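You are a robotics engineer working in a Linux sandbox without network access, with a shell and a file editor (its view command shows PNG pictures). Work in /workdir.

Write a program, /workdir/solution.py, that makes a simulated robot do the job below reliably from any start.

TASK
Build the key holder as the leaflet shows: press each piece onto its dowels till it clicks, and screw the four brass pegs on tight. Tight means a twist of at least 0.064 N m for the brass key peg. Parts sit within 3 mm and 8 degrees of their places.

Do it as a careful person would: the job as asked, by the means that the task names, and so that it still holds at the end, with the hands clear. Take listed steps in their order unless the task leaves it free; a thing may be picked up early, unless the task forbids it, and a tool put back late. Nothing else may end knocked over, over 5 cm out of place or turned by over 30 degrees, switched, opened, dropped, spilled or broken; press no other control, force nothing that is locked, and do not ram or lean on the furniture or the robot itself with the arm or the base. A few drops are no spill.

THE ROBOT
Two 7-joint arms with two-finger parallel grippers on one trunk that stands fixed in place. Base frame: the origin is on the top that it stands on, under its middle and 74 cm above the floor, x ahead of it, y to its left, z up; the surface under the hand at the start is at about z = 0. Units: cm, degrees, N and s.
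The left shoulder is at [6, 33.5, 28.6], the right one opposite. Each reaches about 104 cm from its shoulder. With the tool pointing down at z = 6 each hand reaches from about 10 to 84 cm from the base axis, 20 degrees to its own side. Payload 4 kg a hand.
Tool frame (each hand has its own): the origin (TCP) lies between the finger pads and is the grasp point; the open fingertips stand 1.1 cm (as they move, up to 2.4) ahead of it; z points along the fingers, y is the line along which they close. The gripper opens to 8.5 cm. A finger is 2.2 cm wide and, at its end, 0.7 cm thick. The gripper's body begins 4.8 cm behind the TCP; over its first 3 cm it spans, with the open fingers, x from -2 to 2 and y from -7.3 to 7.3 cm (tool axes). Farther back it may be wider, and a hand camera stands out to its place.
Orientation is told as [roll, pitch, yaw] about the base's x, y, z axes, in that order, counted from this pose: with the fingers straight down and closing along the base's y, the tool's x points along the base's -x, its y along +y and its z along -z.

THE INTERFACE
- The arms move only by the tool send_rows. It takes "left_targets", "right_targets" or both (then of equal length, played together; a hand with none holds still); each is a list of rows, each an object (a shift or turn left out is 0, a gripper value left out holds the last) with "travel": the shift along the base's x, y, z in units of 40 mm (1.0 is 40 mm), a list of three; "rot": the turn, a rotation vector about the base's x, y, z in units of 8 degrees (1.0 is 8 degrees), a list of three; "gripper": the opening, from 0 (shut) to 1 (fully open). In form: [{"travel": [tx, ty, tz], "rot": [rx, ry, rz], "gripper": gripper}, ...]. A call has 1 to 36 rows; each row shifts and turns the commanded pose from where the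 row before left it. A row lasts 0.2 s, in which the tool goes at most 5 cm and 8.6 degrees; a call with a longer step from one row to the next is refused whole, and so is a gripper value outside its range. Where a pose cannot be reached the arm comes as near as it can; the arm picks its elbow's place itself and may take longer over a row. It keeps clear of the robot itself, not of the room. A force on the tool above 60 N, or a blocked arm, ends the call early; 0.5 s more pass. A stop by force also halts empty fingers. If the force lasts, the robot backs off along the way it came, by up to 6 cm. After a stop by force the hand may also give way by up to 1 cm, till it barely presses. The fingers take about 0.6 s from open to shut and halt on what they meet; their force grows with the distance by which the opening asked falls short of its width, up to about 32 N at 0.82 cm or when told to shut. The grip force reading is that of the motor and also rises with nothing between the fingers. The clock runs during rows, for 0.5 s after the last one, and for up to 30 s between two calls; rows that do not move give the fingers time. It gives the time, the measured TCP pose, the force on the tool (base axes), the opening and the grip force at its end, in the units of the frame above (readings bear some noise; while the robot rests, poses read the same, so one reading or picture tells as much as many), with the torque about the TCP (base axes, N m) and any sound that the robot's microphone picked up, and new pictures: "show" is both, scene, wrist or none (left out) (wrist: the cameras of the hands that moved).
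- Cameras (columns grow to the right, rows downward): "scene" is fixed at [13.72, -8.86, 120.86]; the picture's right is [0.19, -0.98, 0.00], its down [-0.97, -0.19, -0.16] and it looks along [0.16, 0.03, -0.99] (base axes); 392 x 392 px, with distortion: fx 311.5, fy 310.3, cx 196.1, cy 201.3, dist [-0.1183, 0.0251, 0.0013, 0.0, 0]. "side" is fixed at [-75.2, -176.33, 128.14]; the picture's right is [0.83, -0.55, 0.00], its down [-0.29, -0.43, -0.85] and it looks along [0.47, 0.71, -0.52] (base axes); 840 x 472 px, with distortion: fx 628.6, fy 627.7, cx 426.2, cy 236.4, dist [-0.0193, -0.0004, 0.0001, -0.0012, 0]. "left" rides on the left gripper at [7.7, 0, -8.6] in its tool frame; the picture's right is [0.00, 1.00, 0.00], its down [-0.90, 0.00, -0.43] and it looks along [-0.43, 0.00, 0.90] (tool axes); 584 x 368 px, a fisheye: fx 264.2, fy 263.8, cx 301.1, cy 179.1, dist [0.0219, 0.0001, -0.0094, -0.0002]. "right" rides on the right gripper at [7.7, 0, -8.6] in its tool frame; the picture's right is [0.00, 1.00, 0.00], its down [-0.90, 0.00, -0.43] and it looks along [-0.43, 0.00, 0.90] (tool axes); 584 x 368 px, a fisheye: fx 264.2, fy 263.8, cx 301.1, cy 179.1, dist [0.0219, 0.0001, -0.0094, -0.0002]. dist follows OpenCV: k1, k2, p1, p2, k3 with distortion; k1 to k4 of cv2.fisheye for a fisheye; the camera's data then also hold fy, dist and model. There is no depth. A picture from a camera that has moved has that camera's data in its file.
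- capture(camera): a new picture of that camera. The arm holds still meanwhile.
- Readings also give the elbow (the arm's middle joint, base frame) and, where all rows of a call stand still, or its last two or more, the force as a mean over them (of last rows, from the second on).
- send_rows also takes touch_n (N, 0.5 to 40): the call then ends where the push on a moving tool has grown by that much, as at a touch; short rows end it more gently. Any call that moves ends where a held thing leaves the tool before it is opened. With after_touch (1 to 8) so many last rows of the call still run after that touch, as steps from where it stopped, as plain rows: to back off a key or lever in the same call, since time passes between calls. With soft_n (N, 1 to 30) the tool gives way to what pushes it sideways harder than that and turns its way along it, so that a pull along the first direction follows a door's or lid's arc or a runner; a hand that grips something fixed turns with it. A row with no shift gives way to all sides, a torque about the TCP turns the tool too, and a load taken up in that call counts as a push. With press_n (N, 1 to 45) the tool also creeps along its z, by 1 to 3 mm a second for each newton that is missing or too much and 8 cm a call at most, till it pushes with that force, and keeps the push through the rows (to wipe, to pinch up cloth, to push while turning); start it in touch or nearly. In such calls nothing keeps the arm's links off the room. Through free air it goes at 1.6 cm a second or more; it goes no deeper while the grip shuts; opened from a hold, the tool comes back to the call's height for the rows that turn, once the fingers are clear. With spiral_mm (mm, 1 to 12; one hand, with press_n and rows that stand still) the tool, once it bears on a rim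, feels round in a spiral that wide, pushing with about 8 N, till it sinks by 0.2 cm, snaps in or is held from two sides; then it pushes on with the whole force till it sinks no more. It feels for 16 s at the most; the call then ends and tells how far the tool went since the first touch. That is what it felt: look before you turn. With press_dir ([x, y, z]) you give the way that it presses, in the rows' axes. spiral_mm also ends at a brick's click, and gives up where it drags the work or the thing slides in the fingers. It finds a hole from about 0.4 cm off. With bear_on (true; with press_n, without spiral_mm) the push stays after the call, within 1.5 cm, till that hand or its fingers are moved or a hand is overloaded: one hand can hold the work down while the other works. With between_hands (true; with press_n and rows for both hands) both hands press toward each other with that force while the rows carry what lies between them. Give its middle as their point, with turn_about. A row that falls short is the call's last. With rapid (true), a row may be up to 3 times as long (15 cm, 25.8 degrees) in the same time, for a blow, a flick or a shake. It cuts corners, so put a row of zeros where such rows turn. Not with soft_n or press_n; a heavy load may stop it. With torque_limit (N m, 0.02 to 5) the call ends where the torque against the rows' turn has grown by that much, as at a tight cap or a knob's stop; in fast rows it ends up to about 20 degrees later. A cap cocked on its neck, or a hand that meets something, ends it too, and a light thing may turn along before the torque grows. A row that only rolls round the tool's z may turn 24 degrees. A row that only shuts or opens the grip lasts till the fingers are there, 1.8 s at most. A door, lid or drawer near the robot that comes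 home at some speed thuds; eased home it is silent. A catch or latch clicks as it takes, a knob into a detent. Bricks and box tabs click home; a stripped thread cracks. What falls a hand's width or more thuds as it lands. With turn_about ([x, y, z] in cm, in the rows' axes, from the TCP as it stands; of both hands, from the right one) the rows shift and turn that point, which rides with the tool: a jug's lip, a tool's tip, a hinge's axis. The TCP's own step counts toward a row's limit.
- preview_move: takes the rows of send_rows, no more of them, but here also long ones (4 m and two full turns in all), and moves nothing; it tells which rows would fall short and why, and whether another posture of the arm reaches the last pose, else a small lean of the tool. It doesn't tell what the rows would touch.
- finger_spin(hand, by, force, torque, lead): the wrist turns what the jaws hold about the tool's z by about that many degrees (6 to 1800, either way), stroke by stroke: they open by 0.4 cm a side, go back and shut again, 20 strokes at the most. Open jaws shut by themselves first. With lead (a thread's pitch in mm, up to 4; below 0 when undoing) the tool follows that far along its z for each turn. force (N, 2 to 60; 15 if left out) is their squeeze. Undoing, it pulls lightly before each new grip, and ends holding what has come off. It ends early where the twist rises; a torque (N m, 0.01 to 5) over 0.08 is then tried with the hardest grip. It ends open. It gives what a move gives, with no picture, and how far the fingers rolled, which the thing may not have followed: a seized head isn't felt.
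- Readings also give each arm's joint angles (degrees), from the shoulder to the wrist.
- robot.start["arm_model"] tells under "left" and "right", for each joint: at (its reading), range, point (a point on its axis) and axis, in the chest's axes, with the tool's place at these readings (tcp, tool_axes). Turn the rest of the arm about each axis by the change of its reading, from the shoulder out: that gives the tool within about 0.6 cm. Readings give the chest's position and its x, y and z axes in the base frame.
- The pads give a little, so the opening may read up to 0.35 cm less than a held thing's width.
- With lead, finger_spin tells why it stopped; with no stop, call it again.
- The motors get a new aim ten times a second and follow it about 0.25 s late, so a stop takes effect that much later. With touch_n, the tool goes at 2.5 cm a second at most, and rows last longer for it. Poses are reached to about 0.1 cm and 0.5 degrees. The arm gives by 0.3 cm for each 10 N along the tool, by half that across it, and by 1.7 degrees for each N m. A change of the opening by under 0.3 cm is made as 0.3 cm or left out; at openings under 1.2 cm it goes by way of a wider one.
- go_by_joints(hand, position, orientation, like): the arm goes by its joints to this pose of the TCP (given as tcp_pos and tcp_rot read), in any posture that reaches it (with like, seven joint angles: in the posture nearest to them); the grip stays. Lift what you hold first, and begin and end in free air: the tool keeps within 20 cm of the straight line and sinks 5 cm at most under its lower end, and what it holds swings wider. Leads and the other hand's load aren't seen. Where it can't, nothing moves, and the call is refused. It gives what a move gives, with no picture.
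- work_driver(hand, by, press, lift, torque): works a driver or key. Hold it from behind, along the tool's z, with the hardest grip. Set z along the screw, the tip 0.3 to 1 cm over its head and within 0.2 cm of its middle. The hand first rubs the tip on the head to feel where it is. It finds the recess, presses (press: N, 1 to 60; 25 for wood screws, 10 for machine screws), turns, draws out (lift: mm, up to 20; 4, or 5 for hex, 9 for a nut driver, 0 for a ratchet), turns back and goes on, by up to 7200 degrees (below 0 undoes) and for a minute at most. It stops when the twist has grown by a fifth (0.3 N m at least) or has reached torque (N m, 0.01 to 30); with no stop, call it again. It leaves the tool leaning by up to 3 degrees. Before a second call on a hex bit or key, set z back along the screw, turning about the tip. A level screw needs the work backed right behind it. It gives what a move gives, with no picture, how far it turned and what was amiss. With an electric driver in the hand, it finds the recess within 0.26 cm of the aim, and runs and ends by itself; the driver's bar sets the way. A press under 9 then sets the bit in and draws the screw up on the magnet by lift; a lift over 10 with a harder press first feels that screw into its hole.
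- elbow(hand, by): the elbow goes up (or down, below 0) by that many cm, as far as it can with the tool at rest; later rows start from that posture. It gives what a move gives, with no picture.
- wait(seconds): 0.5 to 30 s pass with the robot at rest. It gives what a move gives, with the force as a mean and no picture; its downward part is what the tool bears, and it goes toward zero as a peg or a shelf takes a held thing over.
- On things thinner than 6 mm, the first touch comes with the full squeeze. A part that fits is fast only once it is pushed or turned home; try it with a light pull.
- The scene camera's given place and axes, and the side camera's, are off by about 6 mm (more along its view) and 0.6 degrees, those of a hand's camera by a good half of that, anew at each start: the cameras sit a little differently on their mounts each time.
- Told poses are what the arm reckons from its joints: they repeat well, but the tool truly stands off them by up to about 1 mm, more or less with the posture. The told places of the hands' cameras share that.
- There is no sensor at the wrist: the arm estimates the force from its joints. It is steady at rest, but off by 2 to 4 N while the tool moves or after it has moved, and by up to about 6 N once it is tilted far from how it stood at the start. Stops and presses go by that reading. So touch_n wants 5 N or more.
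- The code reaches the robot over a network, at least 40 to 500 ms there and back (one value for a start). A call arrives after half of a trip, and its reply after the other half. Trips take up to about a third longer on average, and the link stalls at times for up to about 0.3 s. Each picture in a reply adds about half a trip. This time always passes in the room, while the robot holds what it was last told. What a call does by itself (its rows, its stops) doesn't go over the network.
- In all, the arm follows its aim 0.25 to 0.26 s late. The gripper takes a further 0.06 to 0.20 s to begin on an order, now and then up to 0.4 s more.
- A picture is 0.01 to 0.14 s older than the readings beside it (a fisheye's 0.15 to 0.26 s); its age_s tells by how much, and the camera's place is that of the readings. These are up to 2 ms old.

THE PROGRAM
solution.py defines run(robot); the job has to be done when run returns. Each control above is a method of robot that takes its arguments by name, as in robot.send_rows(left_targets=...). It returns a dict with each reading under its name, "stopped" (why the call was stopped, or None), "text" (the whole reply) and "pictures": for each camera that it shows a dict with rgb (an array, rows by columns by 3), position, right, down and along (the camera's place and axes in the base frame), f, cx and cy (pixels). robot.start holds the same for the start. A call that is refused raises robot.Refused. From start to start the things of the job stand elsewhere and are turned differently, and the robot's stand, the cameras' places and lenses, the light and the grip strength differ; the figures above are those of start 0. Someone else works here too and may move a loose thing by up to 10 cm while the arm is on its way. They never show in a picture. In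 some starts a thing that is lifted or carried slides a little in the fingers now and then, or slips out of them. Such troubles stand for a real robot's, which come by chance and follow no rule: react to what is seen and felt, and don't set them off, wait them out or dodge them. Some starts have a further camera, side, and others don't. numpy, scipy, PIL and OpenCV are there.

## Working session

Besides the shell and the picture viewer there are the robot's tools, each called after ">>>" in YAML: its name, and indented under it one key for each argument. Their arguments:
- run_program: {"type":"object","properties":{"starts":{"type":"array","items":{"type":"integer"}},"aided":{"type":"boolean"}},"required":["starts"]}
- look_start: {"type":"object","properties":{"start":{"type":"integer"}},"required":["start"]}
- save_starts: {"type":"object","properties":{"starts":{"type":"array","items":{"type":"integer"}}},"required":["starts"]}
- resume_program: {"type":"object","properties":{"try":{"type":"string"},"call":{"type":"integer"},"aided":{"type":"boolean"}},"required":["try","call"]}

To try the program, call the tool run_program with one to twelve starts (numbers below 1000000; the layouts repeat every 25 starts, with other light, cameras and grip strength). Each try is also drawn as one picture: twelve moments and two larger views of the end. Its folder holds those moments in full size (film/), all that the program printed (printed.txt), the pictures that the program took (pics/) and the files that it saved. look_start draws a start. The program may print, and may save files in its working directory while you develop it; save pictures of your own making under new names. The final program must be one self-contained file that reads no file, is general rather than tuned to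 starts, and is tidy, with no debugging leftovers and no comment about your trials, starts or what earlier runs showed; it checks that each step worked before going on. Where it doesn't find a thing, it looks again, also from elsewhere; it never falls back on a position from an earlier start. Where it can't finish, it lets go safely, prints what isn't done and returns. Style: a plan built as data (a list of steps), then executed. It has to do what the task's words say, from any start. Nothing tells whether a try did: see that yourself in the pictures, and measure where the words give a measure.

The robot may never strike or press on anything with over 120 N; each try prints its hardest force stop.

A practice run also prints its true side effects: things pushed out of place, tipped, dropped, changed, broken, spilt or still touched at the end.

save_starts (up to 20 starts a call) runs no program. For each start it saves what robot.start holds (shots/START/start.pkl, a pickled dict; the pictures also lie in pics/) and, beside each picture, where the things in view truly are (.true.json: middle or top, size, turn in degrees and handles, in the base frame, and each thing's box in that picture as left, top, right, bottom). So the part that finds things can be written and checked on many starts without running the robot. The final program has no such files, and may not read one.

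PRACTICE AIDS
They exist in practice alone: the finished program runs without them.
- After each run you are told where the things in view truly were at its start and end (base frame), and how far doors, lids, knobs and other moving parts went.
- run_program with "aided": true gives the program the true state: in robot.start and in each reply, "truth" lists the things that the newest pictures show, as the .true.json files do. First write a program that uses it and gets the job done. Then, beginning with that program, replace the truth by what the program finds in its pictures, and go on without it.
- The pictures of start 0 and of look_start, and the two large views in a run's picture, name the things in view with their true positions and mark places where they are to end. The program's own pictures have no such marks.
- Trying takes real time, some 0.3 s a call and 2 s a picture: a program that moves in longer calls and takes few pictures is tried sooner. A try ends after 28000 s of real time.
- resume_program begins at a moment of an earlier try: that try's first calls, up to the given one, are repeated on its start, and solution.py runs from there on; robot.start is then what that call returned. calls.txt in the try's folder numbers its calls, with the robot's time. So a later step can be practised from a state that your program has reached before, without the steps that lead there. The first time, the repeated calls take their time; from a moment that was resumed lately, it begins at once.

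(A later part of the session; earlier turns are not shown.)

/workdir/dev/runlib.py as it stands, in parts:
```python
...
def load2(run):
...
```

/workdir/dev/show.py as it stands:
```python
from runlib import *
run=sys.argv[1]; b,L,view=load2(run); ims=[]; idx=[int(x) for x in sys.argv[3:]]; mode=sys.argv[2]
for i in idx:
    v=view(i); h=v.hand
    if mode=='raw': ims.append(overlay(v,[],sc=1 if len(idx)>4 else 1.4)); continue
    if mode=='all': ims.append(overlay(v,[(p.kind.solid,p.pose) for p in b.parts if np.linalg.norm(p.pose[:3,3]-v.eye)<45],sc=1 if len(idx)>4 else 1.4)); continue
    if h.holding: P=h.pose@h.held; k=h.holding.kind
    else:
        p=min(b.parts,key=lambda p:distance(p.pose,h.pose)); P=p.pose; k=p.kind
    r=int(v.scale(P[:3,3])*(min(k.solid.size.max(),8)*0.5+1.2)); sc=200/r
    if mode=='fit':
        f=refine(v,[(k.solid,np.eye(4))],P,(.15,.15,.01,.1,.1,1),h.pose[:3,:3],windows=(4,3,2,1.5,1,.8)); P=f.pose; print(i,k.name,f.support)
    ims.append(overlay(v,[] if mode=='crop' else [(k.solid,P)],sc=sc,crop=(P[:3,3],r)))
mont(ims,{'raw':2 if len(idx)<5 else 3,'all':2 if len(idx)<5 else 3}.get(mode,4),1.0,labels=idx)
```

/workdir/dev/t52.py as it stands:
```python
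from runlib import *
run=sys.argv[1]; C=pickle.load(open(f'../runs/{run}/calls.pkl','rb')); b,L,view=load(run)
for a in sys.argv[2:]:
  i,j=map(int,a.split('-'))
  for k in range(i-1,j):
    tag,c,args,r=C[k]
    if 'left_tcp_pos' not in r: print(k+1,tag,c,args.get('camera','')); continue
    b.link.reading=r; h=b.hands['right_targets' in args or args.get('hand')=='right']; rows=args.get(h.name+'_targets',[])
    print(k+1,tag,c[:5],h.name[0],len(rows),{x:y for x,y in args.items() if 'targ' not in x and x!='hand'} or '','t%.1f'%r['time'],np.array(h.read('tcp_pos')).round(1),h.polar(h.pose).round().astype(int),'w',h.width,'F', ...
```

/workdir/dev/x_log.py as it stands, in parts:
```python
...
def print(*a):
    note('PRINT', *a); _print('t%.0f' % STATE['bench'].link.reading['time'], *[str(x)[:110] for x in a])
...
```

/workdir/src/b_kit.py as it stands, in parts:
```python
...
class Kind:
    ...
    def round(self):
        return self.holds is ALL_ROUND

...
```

```bash
cd /workdir/runs; sed -n '/^ 458/,/^ 545/p' 015_start4/notes.txt | cut -c1-220; cd ../dev; python t52.py 015_start4 215-232 | cut -c1-260;  python show.py 015_start4 raw 31 34 35 36
```

```text
 458 c210 p33   grip w1.98 F30
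 466 c215 p34   line_up held [-0.2  -0.03 -0.   -0.    0.    0.04] miss [ 0.21  0.04  1.31 -0.23 -0.86 -0.26]
 466 c215 p34     fits ['0.80/0.83', '0.81/0.82', '0.80/0.82', '0.80/0.82', '0.62/0.78', '0.79/0.82', '0.76/0.45']
 477 c225 p34   lower h0.31 F [-0.2, -0.5, 2.4]
 494 c226 p34   press {'press_n': 8, 'spiral_mm': 2.5} went [0.   0.07 0.13] 0.20 F [-5.2, 0.8, 6.2] 
 496 c227 p34   engage False
 499 c230 p35     fits ['0.45/0.82', '0.79/0.83', '0.58/0.81', '0.79/0.83', '0.58/0.82', '0.79/0.83']
 499 c230 p35 PRINT Trying again, as the brass peg does not sit in the fingers as it was taken.
 513 c237 p35   set down
 524 c242 p36   sight brass peg ('0.78', array([-0.06,  0.04,  0.  ]), '')
 524 c242 p36 take brass peg fit left at [ 41.44 -24.04   1.7 ] r67 t179 l0 w2.00 -> [21.32  8.94  2.9 ] t237 c-1.9
 535 c248 p36   grip w2.01 F30
 542 c253 p37     fits ['0.81/0.75', '0.85/0.80', '0.85/0.79', '0.85/0.79', '0.62/0.83', '0.84/0.78', '0.29/0.46']
 542 c253 p37 PRINT Trying again, as the board is not to be made out.
 555 c260 p37   set down
 560 c263 p38   sight brass peg ('0.76', array([ 0.13,  0.14, -0.  ]), '')
 560 c263 p38 take brass peg fit left at [ 41.62 -23.94   1.7 ] r67 t162 l0 w2.00 -> [21.32  8.94  2.9 ] t222 c-1.7
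 570 c267 p38   grip w2.01 F30
 576 c272 p39     fits ['0.76/0.84', '0.87/0.82', '0.87/0.82', '0.88/0.81', '0.60/0.84', '0.88/0.81', '0.22/0.43']
 576 c272 p39 PRINT Trying again, as the board is not to be made out.
 590 c279 p39   set down
 596 c282 p40   sight brass peg ('0.75', array([ 0.06,  0.21, -0.  ]), '')
 596 c282 p40 take brass peg fit left at [ 41.56 -23.87   1.7 ] r67 t146 l0 w2.00 -> [21.32  8.94  2.9 ] t207 c-1.5
 604 c285 p40   grip w1.98 F29
 611 c290 p41     fits ['0.58/0.81', '0.84/0.83', '0.84/0.80', '0.84/0.80', '0.65/0.81', '0.51/0.77', '0.17/0.44']
 611 c290 p41 PRINT Trying again, as the board is not to be made out.
 625 c297 p41   set down
 632 c300 p42   sight brass peg ('0.81', array([ 0.1 , -0.13, -0.  ]), '')
 640 c303 p43   sight brass peg ('0.72', array([0.06, 0.12, 0.  ]), '')
 640 c303 p43 take brass peg fit left at [ 41.65 -24.09   1.7 ] r67 t102 l0 w2.00 -> [21.32  8.94  2.9 ] t192 c-0.8
 648 c306 p43   grip w2.01 F29
 655 c311 p44     fits ['0.51/0.84', '0.77/0.79', '0.77/0.78', '0.80/0.78', '0.63/0.81', '0.41/0.81']
 655 c311 p44 PRINT Trying again, as the brass peg does not sit in the fingers as it was taken.
 669 c318 p44   set down
 672 c321 p45   sight brass peg ('0.76', array([-0.04,  0.21, -0.  ]), '')
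 672 c321 p45 take brass peg fit left at [38.51 48.13  1.7 ] r36 t171 l0 w2.00 -> [21.32  8.94  2.9 ] t177 c-0.6
 680 c325 p45   grip w1.98 F30
 687 c330 p46     fits ['0.50/0.75', '0.71/0.75', '0.73/0.74', '0.72/0.74', '0.55/0.81', '0.43/0.73']
 687 c330 p46 PRINT Trying again, as the brass peg does not sit in the fingers as it was taken.
 700 c337 p46   set down
 704 c340 p47   sight brass peg ('0.79', array([-0.01,  0.05,  0.  ]), '')
 704 c340 p47 take brass peg fit left at [38.54 47.97  1.7 ] r36 t201 l0 w2.00 -> [21.32  8.94  2.9 ] t162 c0.2
 710 c343 p47   grip w1.98 F29
 718 c348 p48     fits ['0.72/0.72', '0.71/0.75', '0.73/0.75', '0.69/0.75', '0.65/0.77', '0.70/0.74', '0.19/0.49']
 718 c348 p48 PRINT Trying again, as the board is not to be made out.
 732 c355 p48   set down
 735 c358 p49   sight brass peg ('0.76', array([-0.02,  0.11,  0.  ]), '')
 735 c358 p49 take brass peg fit left at [38.53 48.03  1.7 ] r36 t142 l0 w2.00 -> [21.32  8.94  2.9 ] t147 c0.5
 742 c361 p49   grip w1.98 F30
 749 c366 p50     fits ['0.61/0.73', '0.74/0.73', '0.74/0.74', '0.75/0.71', '0.67/0.78', '0.45/0.75', '0.26/0.63']
 749 c366 p50 PRINT Trying again, as the board is not to be made out.
 764 c373 p50   set down
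 767 c376 p51   sight brass peg ('0.70', array([-0.18, -0.02, -0.  ]), '')
 767 c376 p51 take brass peg fit left at [47.37 47.89  1.7 ] r44 t175 l0 w2.00 -> [21.32  8.94  2.9 ] t132 c0.8
 774 c379 p51   grip w1.98 F30
 782 c384 p52     fits ['0.67/0.73', '0.74/0.73', '0.74/0.73', '0.72/0.73', '0.61/0.83', '0.47/0.88', '0.32/0.69']
 782 c384 p52 PRINT Trying again, as the board is not to be made out.
 796 c391 p52   set down
 800 c394 p53   sight brass peg ('0.73', array([-0.02,  0.04, -0.  ]), '')
 800 c394 p53 take brass peg fit left at [47.53 47.95  1.7 ] r44 t204 l0 w2.00 -> [21.32  8.94  2.9 ] t222 c1.1
 807 c397 p53   grip w1.98 F30
 815 c402 p54     fits ['0.77/0.72', '0.84/0.78', '0.84/0.77', '0.83/0.77', '0.61/0.80', '0.84/0.77', '0.21/0.43']
 815 c402 p54 PRINT Trying again, as the board is not to be made out.
 828 c409 p54   set down
 832 c412 p55   sight brass peg ('0.80', array([-0.19, -0.05, -0.  ]), '')
 832 c412 p55 take brass peg fit left at [38.36 47.88  1.7 ] r36 t231 l0 w2.00 -> [21.32  8.94  2.9 ] t207 c1.1
 839 c415 p55   grip w2.01 F29
 846 c420 p56     fits ['0.66/0.75', '0.78/0.79', '0.78/0.78', '0.78/0.78', '0.60/0.81', '0.76/0.80', '0.15/0.44']
 846 c420 p56 PRINT Trying again, as the board is not to be made out.
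 860 c427 p56   set down
 866 c430 p57   sight brass peg ('0.70', array([-0.25,  0.11, -0.  ]), '')
 866 c430 p57 take brass peg fit left at [47.3  48.02  1.7 ] r44 t145 l0 w2.00 -> [21.32  8.94  2.9 ] t177 c1.1
 872 c433 p57   grip w1.98 F30
 880 c438 p58     fits ['0.59/0.72', '0.71/0.74', '0.73/0.72', '0.72/0.74', '0.56/0.81', '0.38/0.83', '0.14/0.43']
 880 c438 p58 PRINT Trying again, as the board is not to be made out.
 894 c445 p58   set down
 900 c448 p59   sight brass peg ('0.79', array([0.07, 0.05, 0.  ]), '')
 900 c448 p59 take brass peg fit left at [47.62 47.97  1.7 ] r44 t236 l0 w2.00 -> [21.32  8.94  2.9 ] t162 c1.1
 907 c451 p59   grip w1.98 F30
 916 c456 p60     fits ['0.53/0.75', '0.73/0.73', '0.71/0.73', '0.73/0.73', '0.64/0.78', '0.48/0.74']
 916 c456 p60 PRINT Trying again, as the brass peg does not sit in the fingers as it was taken.
 930 c463 p60   set down
 935 c466 p61   sight brass peg ('0.73', array([-0.33,  0.04,  0.  ]), '')
 935 c466 p61 take brass peg fit left at [38.22 47.97  1.7 ] r36 t108 l0 w2.00 -> [21.32  8.94  2.9 ] t117 c1.6
 942 c469 p61   grip w1.98 F30
 950 c474 p62   line_up held [ 0.03  0.18  0.   -0.   -0.    0.05] miss [-0.5  -0.35  1.77  0.05  0.27  0.92]
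 950 c474 p62     fits ['0.70/0.73', '0.74/0.74', '0.74/0.73', '0.74/0.73', '0.65/0.78', '0.46/0.88', '0.37/0.67']
 954 c479 p63     fits ['0.48/0.76', '0.55/0.78', '0.53/0.76', '0.75/0.72', '0.45/0.87', '0.75/0.70']
 954 c479 p63 PRINT Trying again, as the brass peg does not sit in the fingers as it was taken.
 969 c486 p63   set down
 972 c489 p64   sight brass peg ('0.76', array([ 0.02,  0.05, -0.  ]), '')
 972 c489 p64 take brass peg fit left at [35.57 56.97  1.7 ] r38 t185 l0 w2.00 -> [21.32  8.94  2.9 ] t147 c1.4
 979 c492 p64   grip w2.01 F30
 987 c497 p65     fits ['0.68/0.78', '0.73/0.77', '0.72/0.75', '0.70/0.75', '0.59/0.79', '0.70/0.76', '0.27/0.64']
 987 c497 p65 PRINT Trying again, as the board is not to be made out.
1002 c504 p65   set down
1006 c507 p66   sight brass peg ('0.74', array([-0.21, -0.11, -0.  ]), '')
1006 c507 p66 take brass peg fit left at [35.35 56.81  1.7 ] r38 t156 l0 w2.00 -> [21.32  8.94  2.9 ] t102 c2.2
1013 c510 p66   grip w2.01 F30
1022 c515 p67   line_up held [ 0.06  0.19  0.   -0.   -0.   -0.02] miss [-0.26 -0.08  1.81 -0.13  0.69  0.67]
1022 c515 p67     fits ['0.63/0.75', '0.68/0.72', '0.68/0.73', '0.68/0.71', '0.63/0.81', '0.48/0.92', '0.40/0.72']
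1026 c520 p68     fits ['0.59/0.75', '0.75/0.68', '0.59/0.82', '0.76/0.70', '0.54/0.86', '0.74/0.73']
1026 c520 p68 PRINT Trying again, as the brass peg does not sit in the fingers as it was taken.
1039 c527 p68   set down
1048 c532 p69   sight brass peg ('0.79', array([ 0.26, -0.22, -0.  ]), '')
1048 c532 p69 take brass peg fit right at [ 41.76 -24.29   1.7 ] r37 t179 l0 w2.00 -> [21.32  8.94  2.9 ] t130 c0.3
1057 c535 p69   grip w1.98 F30
1068 c542 p70     fits ['0.75/0.81', '0.81/0.82', '0.79/0.82', '0.78/0.82', '0.64/0.78', '0.44/0.84', '0.19/0.48']
1068 c542 p70 PRINT Trying again, as the board is not to be made out.
1081 c549 p70   set down
1087 c552 p71   sight brass peg ('0.80', array([ 0.21,  0.03, -0.  ]), '')
1087 c552 p71 take brass peg fit right at [ 41.71 -24.05   1.7 ] r37 t209 l0 w2.00 -> [21.32  8.94  2.9 ] t145 c0.5
1096 c555 p71   grip w1.98 F30
1104 c560 p72     fits ['0.83/0.83', '0.84/0.83', '0.84/0.83', '0.83/0.83', '0.60/0.78', '0.46/0.82', '0.14/0.50']
1104 c560 p72 PRINT Trying again, as the board is not to be made out.
1118 c567 p72   set down
1125 c570 p73   sight brass peg ('0.82', array([ 0.2 , -0.27,  0.  ]), '')
1125 c570 p73 take brass peg fit right at [ 41.69 -24.35   1.7 ] r37 t135 l0 w2.00 -> [21.32  8.94  2.9 ] t160 c1.1
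1134 c573 p73   grip w1.98 F30
1141 c578 p74     fits ['0.83/0.82', '0.82/0.82', '0.82/0.82', '0.82/0.82', '0.65/0.76', '0.44/0.84', '0.21/0.82']
1141 c578 p74 PRINT Trying again, as the board is not to be made out.
1156 c585 p74   set down
1165 c588 p75   sight brass peg ('0.84', array([ 0.13, -0.17,  0.  ]), '')
1165 c588 p75 take brass peg fit right at [ 41.63 -24.25   1.7 ] r37 t118 l0 w2.00 -> [21.32  8.94  2.9 ] t175 c1.7
1174 c591 p75   grip w1.98 F30
1181 c596 p76     fits ['0.81/0.82', '0.83/0.82', '0.83/0.82', '0.83/0.82', '0.66/0.82', '0.82/0.82', '0.23/0.83']
1181 c596 p76 PRINT Trying again, as the board is not to be made out.
1194 c603 p76   set down
1208 c608 p77   sight brass peg ('0.74', array([-0.27,  0.08, -0.  ]), '')
1214 c611 p78   sight brass peg ('0.79', array([ 0.01, -0.01,  0.  ]), '')
1214 c611 p78 take brass peg fit left at [ 41.23 -24.     1.7 ] r67 t254 l0 w2.00 -> [21.32  8.94  2.9 ] t312 c2.6
1222 c614 p78   grip w2.01 F30
1229 c619 p79     fits ['0.77/0.82', '0.82/0.82', '0.81/0.83', '0.82/0.84', '0.62/0.80', '0.81/0.85', '0.34/0.82']
1229 c619 p79 PRINT Trying again, as the board is not to be made out.
1243 c626 p79   set down
1253 c631 p80   sight brass peg ('0.80', array([ 0.36, -0.13,  0.  ]), '')
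1262 c634 p81   sight brass peg ('0.76', array([-0.  , -0.09, -0.  ]), '')
1262 c634 p81 take brass peg fit right at [ 41.85 -24.29   1.7 ] r37 t86 l0 w2.00 -> [21.32  8.94  2.9 ] t190 c2.7
1271 c637 p81   grip w1.98 F30
1282 c644 p82     fits ['0.85/0.80', '0.85/0.80', '0.85/0.80', '0.86/0.80', '0.62/0.73', '0.45/0.81', '0.24/0.76']
1282 c644 p82 PRINT Trying again, as the board is not to be made out.
1296 c651 p82   set down
1299 c654 p83   sight brass peg ('0.79', array([ 0.15, -0.05, -0.  ]), '')
1299 c654 p83 take brass peg fit right at [ 50.64 -30.14   1.7 ] r45 t155 l0 w2.00 -> [21.32  8.94  2.9 ] t205 c2.5
1308 c658 p83   grip w1.98 F30
1315 c663 p84     fits ['0.85/0.82', '0.86/0.83', '0.87/0.83', '0.87/0.83', '0.63/0.77', '0.42/0.81', '0.25/0.66']
1315 c663 p84 PRINT Trying again, as the board is not to be made out.
1328 c670 p84   set down
1332 c673 p85   sight brass peg ('0.80', array([ 0.12, -0.02, -0.  ]), '')
1337 c676 p86   sight brass peg ('0.83', array([-0.03, -0.09, -0.  ]), '')
1337 c676 p86 take brass peg fit right at [ 50.58 -30.2    1.7 ] r45 t139 l0 w2.00 -> [21.32  8.94  2.9 ] t160 c3.1
1344 c679 p86   grip w2.01 F30
1351 c684 p87     fits ['0.83/0.82', '0.86/0.82', '0.86/0.82', '0.86/0.82', '0.66/0.81', '0.40/0.81', '0.21/0.83']
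1351 c684 p87 PRINT Trying again, as the board is not to be made out.
1364 c691 p87   set down
1369 c694 p88   sight brass peg ('0.83', array([0.11, 0.08, 0.  ]), '')
1374 c697 p89   sight brass peg ('0.79', array([ 0.01, -0.  , -0.  ]), '')
1374 c697 p89 take brass peg fit right at [ 50.61 -30.01   1.7 ] r45 t230 l0 w2.00 -> [21.32  8.94  2.9 ] t175 c3.1
1383 c702 p89   grip w2.01 F29
1390 c707 p90     fits ['0.83/0.84', '0.85/0.84', '0.85/0.84', '0.85/0.84', '0.64/0.82', '0.47/0.85', '0.23/0.83']
1390 c707 p90 PRINT Trying again, as the board is not to be made out.
1404 c714 p90   set down
1410 c717 p91   sight brass peg ('0.81', array([ 0.03,  0.09, -0.  ]), '')
1410 c717 p91 take brass peg fit right at [ 50.53 -30.     1.7 ] r45 t199 l0 w2.00 -> [21.32  8.94  2.9 ] t190 c3.0
1417 c720 p91   grip w1.98 F30
1424 c725 p92     fits ['0.84/0.81', '0.86/0.82', '0.86/0.82', '0.87/0.82', '0.61/0.78', '0.51/0.82', '0.23/0.76']
1424 c725 p92 PRINT Trying again, as the board is not to be made out.
1439 c732 p92   set down
1443 c735 p93   sight brass peg ('0.83', array([ 0.19, -0.04,  0.  ]), '')
1443 c735 p93 take brass peg fit right at [ 38.66 -51.12   1.7 ] r37 t165 l0 w2.00 -> [21.32  8.94  2.9 ] t220 c3.0
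1450 c738 p93   grip w2.01 F30
1459 c743 p94     fits ['0.87/0.83', '0.86/0.83', '0.86/0.83', '0.86/0.83', '0.61/0.80', '0.47/0.83', '0.21/0.61']
1459 c743 p94 PRINT Trying again, as the board is not to be made out.
1473 c750 p94   set down
1482 c753 p95   sight brass peg ('0.80', array([ 0.13, -0.  , -0.  ]), '')
1482 c753 p95 take brass peg fit right at [ 59.62 -30.09   1.7 ] r54 t154 l0 w2.00 -> [21.32  8.94  2.9 ] t235 c3.6
1489 c756 p95   grip w1.98 F30
1497 c761 p96   line_up held [-0.02  0.09  0.   -0.    0.    0.04] miss [-0.08 -0.22  1.67 -1.26  0.13  0.31]
1497 c761 p96     fits ['0.84/0.80', '0.88/0.83', '0.87/0.79', '0.87/0.82', '0.61/0.73', '0.50/0.81', '0.40/0.53']
1501 c766 p97     fits ['0.70/0.80', '0.88/0.73', '0.57/0.81', '0.87/0.73', '0.59/0.74', '0.81/0.79']
1501 c766 p97 PRINT Trying again, as the brass peg does not sit in the fingers as it was taken.
1517 c773 p97   set down
1524 c776 p98   sight brass peg ('0.84', array([ 0.12, -0.18,  0.  ]), '')
1534 c779 p99   sight brass peg ('0.83', array([ 0.01, -0.03, -0.  ]), '')
1534 c779 p99 take brass peg fit right at [ 38.61 -51.29   1.7 ] r37 t150 l0 w2.00 -> [21.32  8.94  2.9 ] t205 c3.8
1543 c784 p99   grip w1.98 F30
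1552 c789 p100     fits ['0.85/0.81', '0.87/0.84', '0.87/0.81', '0.86/0.81', '0.61/0.75', '0.48/0.73', '0.24/0.65']
1552 c789 p100 PRINT Trying again, as the board is not to be made out.
1552 c789 p100 PRINT Stopping, as the brass peg could not be fitted.
1565 c796 p100   set down
1567 c798 p100 PRINT Not done: brass peg, brass peg, brass peg, sieve, pestle, pot, mortar, stove, roof, ledge, shelf, water jar, cheese.
215 line_up capture right
216 lower send_ r 2  t467.4 [21.3  9.1  6.8] [ 70  45   7 115  -1   0] w 1.98 F 29.9 [0 1 1]  
217 lower send_ r 2  t468.3 [21.3  9.2  6.8] [ 70  45   7 114  -1   1] w 1.98 F 29.7 [-2  1  0]  
218 lower send_ r 2  t469.3 [21.4  9.1  6.8] [ 70  45   7 115  -1   0] w 1.98 F 30.2 [-2  2 -1]  
219 lower send_ r 2  t470.3 [21.3  9.1  6.8] [ 70  45   7 114  -1   1] w 1.98 F 29.7 [-1  1  0]  
220 lower send_ r 1 {'touch_n': 6} t471.0 [21.3  9.1  6.5] [ 70  45   6 115  -1   0] w 1.98 F 29.7 [-1  2 -1]  
221 lower send_ r 2  t472.0 [21.3  9.1  6.6] [ 70  45   7 115  -1   0] w 1.98 F 30.1 [-1  2  0]  
222 lower send_ r 2  t472.9 [21.4  9.2  6.6] [ 70  45   7 114  -1   1] w 1.98 F 29.2 [-1  2  0]  
223 lower send_ r 2  t473.9 [21.3  9.1  6.6] [ 70  45   7 114  -1   1] w 1.98 F 30.0 [-2  2 -1]  
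224 lower send_ r 2  t474.8 [21.3  9.1  6.6] [ 70  45   7 115  -1   0] w 1.98 F 29.8 [-1  1 -1]  
225 lower send_ r 12 {'touch_n': 6} t477.4 [21.3  9.1  5.9] [ 70  45   6 115  -1   0] w 1.98 F 29.4 [0 0 2]  stopped in row 10 (right hand): the force on the tool change
226 engage send_ r 4 {'press_n': 8, 'spiral_mm': 2.5} t494.5 [21.3  9.1  5.7] [ 70  45   6 115  -1   0] w 1.98 F 29.9 [-5  1  6]  
227 engage send_ r 4  t495.9 [21.7  9.1 10.5] [ 70  45  10 114  -1   0] w 1.98 F 29.5 [-1  2 -1]  
228 lower send_ r 4 {'touch_n': 8} t497.7 [21.3  9.2  7.4] [ 70  45   7 115   0   0] w 1.98 F 29.8 [0 2 4]  
229 lower send_ r 4 {'touch_n': 8} t498.7 [21.3  9.1  7.2] [ 70  45   7 115   0   0] w 1.98 F 29.9 [0 0 3]  stopped in row 2 (right hand): the force on the tool changed
230 line_up capture right
231  send_ r 3  t500.2 [21.3  9.2 10.6] [ 70  45  11 115   0   0] w 1.98 F 29.6 [ 1  2 -2]  
232 set_down preview_move 
```

View /workdir/pics/m.png

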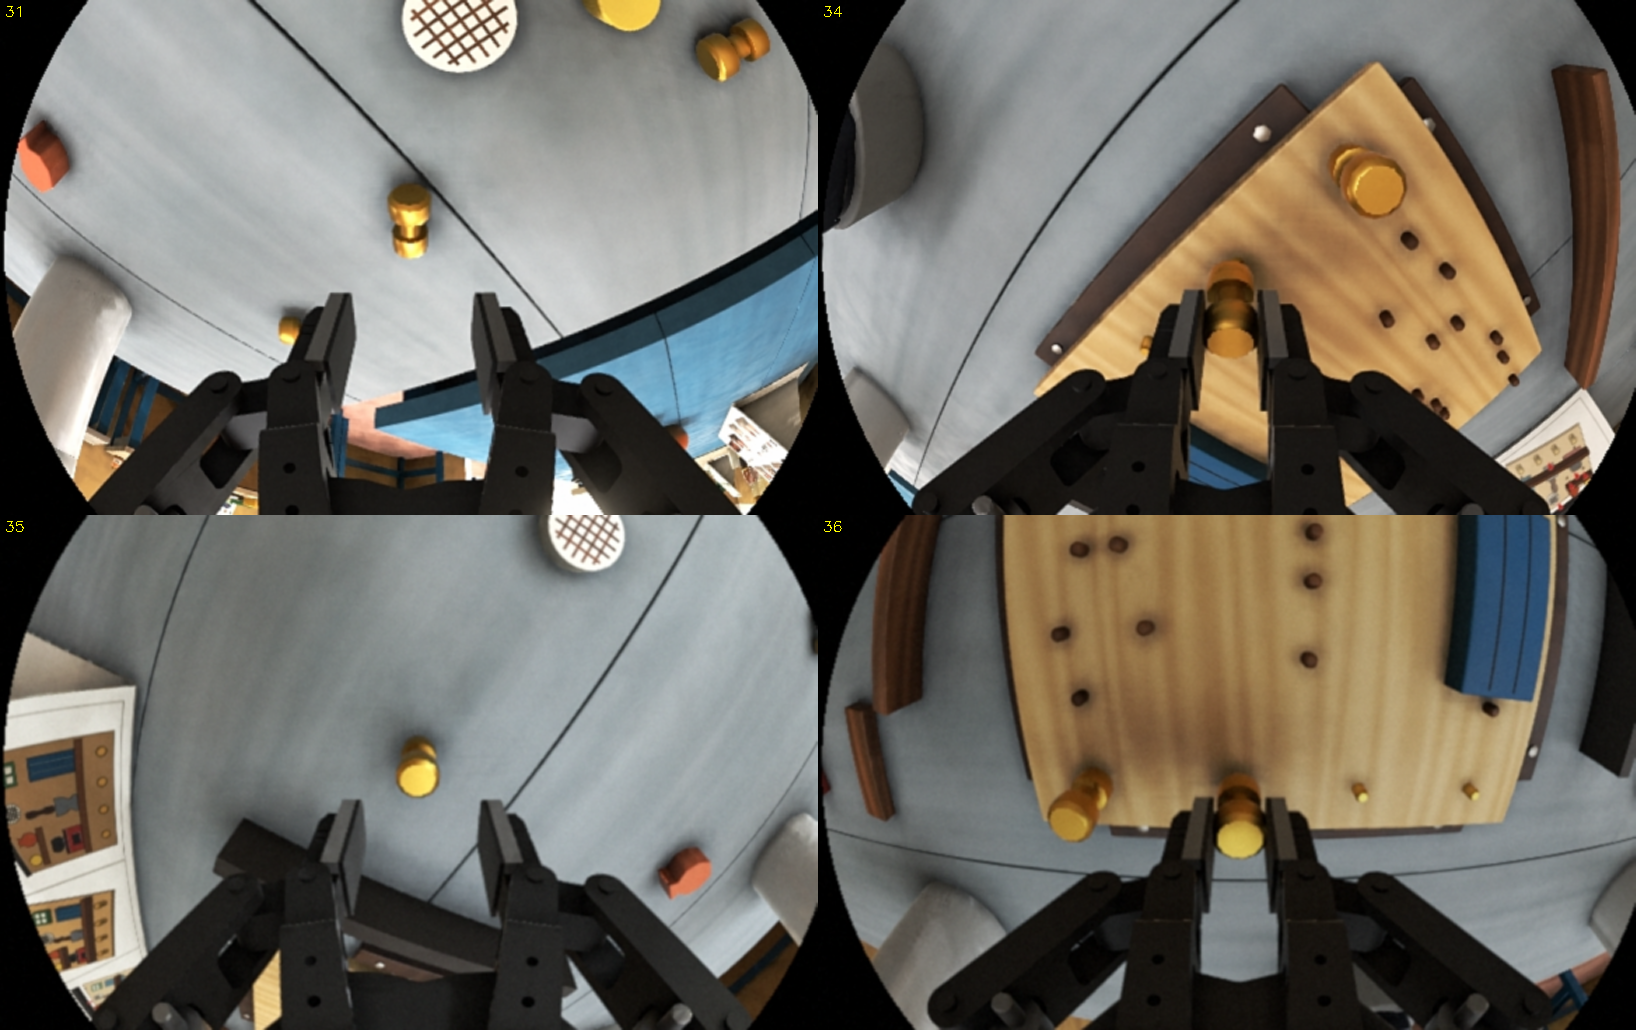

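```bash
cd /workdir/runs; grep -v "fits \[" 015_start1/notes.txt | awk '$1>=185 && $1<=232' | cut -c1-170; grep "lower h\|press {" 015_start1/notes.txt | awk '$1<1025' | cut -c1-130 | tail -14;  cd ../dev; python - <<'EOF'
from runlib import *
b,L,view=load2('015_start1')
for i,l in enumerate(L[:30]):
    t=[t for t in l[2].get('truth') or [] if 'door' in t['name']]
    if t and l[0]=='sight': print(i,l[0],round(l[2]['time']),t[0]['centre'],t[0]['yaw'])
EOF
```

```text
 185 c99 p22   lower h0.69 F [0.7, -1.3, 1.3]
 187 c100 p22 HEARD snap
 187 c100 p22   press {'press_n': 14, 'spiral_mm': 2.5} went [-0.01  0.02  0.69] -0.00 F [1.4, -0.9, 1.3] ): SANK
 187 c100 p22   engage True
 190 c103 p23   seated True 0.90/1.00 [ 0.   -0.01 -0.   -0.   -0.    0.15]
 198 c108 p24   sight door ('0.88', array([-0.12, -0.24, -0.  ]), '')
 198 c108 p24 take door fit right at [39.16 25.62  0.8 ] r67 t130 l0 w4.20 -> [30.45 -7.37  2.  ] t226 c-1.8
 204 c110 p24 PRINT Trying again, as the fingers met something by the door.
 215 c116 p25 PRINT The door is not where it was.
 215 c116 p25   sight door ('0.73', array([-5.18,  3.27, -0.  ]), '')
 219 c119 p26   sight door ('0.86', array([-0.05, -0.04, -0.  ]), '')
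 219 c119 p26 take door fit left at [33.92 28.85  0.8 ] r28 t113 l0 w4.20 -> [30.45 -7.37  2.  ] t239 c0.9
 231 c126 p26   grip w4.20 F26
 271 c152 p27   press {'press_n': 32} went [0.01 0.04 0.15] -0.00 F [-5.6, 7.7, 32.4] 
 348 c194 p32   lower h0.31 F [0.6, 1.3, 0.9]
 356 c195 p32   press {'press_n': 8, 'spiral_mm': 2.5} went [0.11 0.08 0.02] 0.10 F [-0.5, -0.9, 0.1] ): SANK
 534 c247 p36   lower h0.25 F [1.6, -0.5, 1.3]
 551 c248 p36   press {'press_n': 8, 'spiral_mm': 2.5} went [ 0.09 -0.07  0.11] -0.50 F [1.5, 2.5, 4.2] 
 560 c255 p37   lower h0.73 F [-1.4, -0.5, 0.9]
 565 c256 p37   press {'press_n': 8, 'spiral_mm': 2.5} went [-0.09 -0.18  0.61] -0.20 F [1.2, 0.2, 1.1] ): SANK
 748 c311 p42   lower h0.79 F [-0.5, -0.5, -0.4]
 753 c312 p42   press {'press_n': 8, 'spiral_mm': 2.5} went [-0.18 -0.19  0.58] -0.10 F [0.4, -0.4, 0.2] ): SANK
 959 c377 p47   lower h0.24 F [1.6, -0.2, 1.3]
 976 c378 p47   press {'press_n': 8, 'spiral_mm': 2.5} went [-0.03  0.1   0.09] -0.50 F [2.3, 2.2, 0.9] 
 993 c392 p48   lower h0.91 F [0.0, 1.9, 0.8]
1000 c393 p48   press {'press_n': 8, 'spiral_mm': 2.5} went [ 0.05 -0.27 -0.01] -0.30 F [-0.3, 1.9, 1.5] ): SANK
1017 c394 p48   press {'press_n': 8, 'spiral_mm': 2.5} went [-0.6  -0.04  0.12] 1.10 F [2.3, 3.5, 4.6] 
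19 sight 131 [39.3, 25.7, 0.8] -160.0
20 sight 154 [39.3, 25.7, 0.8] -160.0
23 sight 198 [39.3, 25.7, 0.8] -160.0
24 sight 215 [34.0, 28.7, 0.8] -164.0
25 sight 219 [34.0, 28.7, 0.8] -164.0
28 sight 285 [30.5, -7.4, 2.0] -90.0
29 sight 319 [30.5, -7.4, 2.0] -90.0
```

```bash
cd /workdir/runs; awk '$1>=232 && $1<=280' 015_start1/notes.txt | cut -c1-170;  cd ../dev; python t52.py 015_start1 135-150 | cut -c1-200
```

```text
 242 c133 p27   line_up held [ 0.09  0.04  0.    0.    0.   -0.17] miss [-0.14  0.07  1.18  0.71  0.1   0.21]
 242 c133 p27     fits ['0.95/0.81', '0.95/0.82', '0.63/0.81', '0.57/0.82', '0.43/0.81', '0.40/0.80', '0.87/0.65']
 254 c143 p27   lower h0.62 F [-0.4, -0.6, -0.8]
 257 c144 p27   press {'press_n': 14, 'spiral_mm': 2.5} went [-0.06  0.01  0.68] 0.60 F [-0.2, -1.3, 2.8] : SANK
 257 c144 p27   engage True
 259 c145 p27   press {'press_n': 20} went [-0.    0.    0.01] 0.00 F [-2.5, 3.1, 18.7] 
 262 c147 p27   push_home
 271 c152 p27 HEARD snap
 271 c152 p27   press {'press_n': 32} went [0.01 0.04 0.15] -0.00 F [-5.6, 7.7, 32.4] 
 273 c154 p28   seated True 0.75/0.69 [-0.09  0.    0.   -0.   -0.    0.07]
135 lower send_ l 2  t244.4 [30.4 -7.3  4.7] [-59  47   5 238   0   0] w 4.2 F 25.4 [ 0  0 -2]  
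136 lower send_ l 2  t245.4 [30.4 -7.4  4.6] [-59  47   5 239   0   0] w 4.2 F 25.6 [ 0 -1 -1]  
137 lower send_ l 2  t246.5 [30.4 -7.4  4.6] [-59  47   5 239   0   0] w 4.2 F 25.4 [ 1 -1 -1]  
138 lower send_ l 1 {'touch_n': 6} t247.5 [30.5 -7.4  4.5] [-59  47   5 238   0   1] w 4.2 F 25.6 [ 0 -1 -2]  
139 lower send_ l 2  t248.6 [30.4 -7.3  4.5] [-59  47   5 239   0   0] w 4.2 F 25.2 [0 1 0]  
140 lower send_ l 2  t249.7 [30.4 -7.4  4.4] [-59  47   4 238   0   0] w 4.2 F 25.7 [-1  0 -3]  
141 lower send_ l 2  t251.0 [30.4 -7.4  4.5] [-59  47   5 239   0   1] w 4.2 F 25.9 [ 0  0 -1]  
142 lower send_ l 2  t252.1 [30.5 -7.4  4.5] [-59  47   4 238   0   0] w 4.2 F 25.4 [ 0 -1  0]  
143 lower send_ l 12 {'touch_n': 6} t254.1 [30.4 -7.3  4.1] [-59  47   4 238   0   0] w 4.2 F 25.7 [ 0 -1 -1]  stopped in row 6 (left hand): the force on the tool changed 
144 engage send_ l 4 {'press_n': 14, 'spiral_mm': 2.5} t256.9 [30.3 -7.3  3.4] [-59  47   3 239   0   0] w 4.2 F 25.6 [ 0 -1  3]  stopped in row 4 (left hand): it sank and bears again, or is
145  send_ l 6 {'press_n': 20} t258.7 [30.3 -7.3  3.4] [-59  47   3 239   0   0] w 4.2 F 25.4 [-2  3 19]  
146  send_ l 2  t261.0 [30.4 -7.4  3.5] [-59  47   4 239   0   0] w 4.8 F 0.1 [ 0 -1  0]  
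147  send_ l 4  t262.5 [30.4 -7.3  7.8] [-59  47   8 239   0   0] w 4.8 F 0.0 [ 0 -1 -2]  
148 push_home send_ l 2  t264.0 [30.4 -7.3  7.8] [-59  47   8 239   0   0] w 0.0 F 20.8 [ 0 -1 -2]  
149 push_home send_ l 1  t264.9 [30.5 -7.4  8.8] [-59  47   9 239   0   0] w 0.0 F 21.3 [0 0 0]  
150 push_home send_ l 3 {'touch_n': 8} t266.5 [30.5 -7.3  6.6] [-59  47   7 239   0   0] w 0.0 F 20.9 [-1  0 -1]  
```

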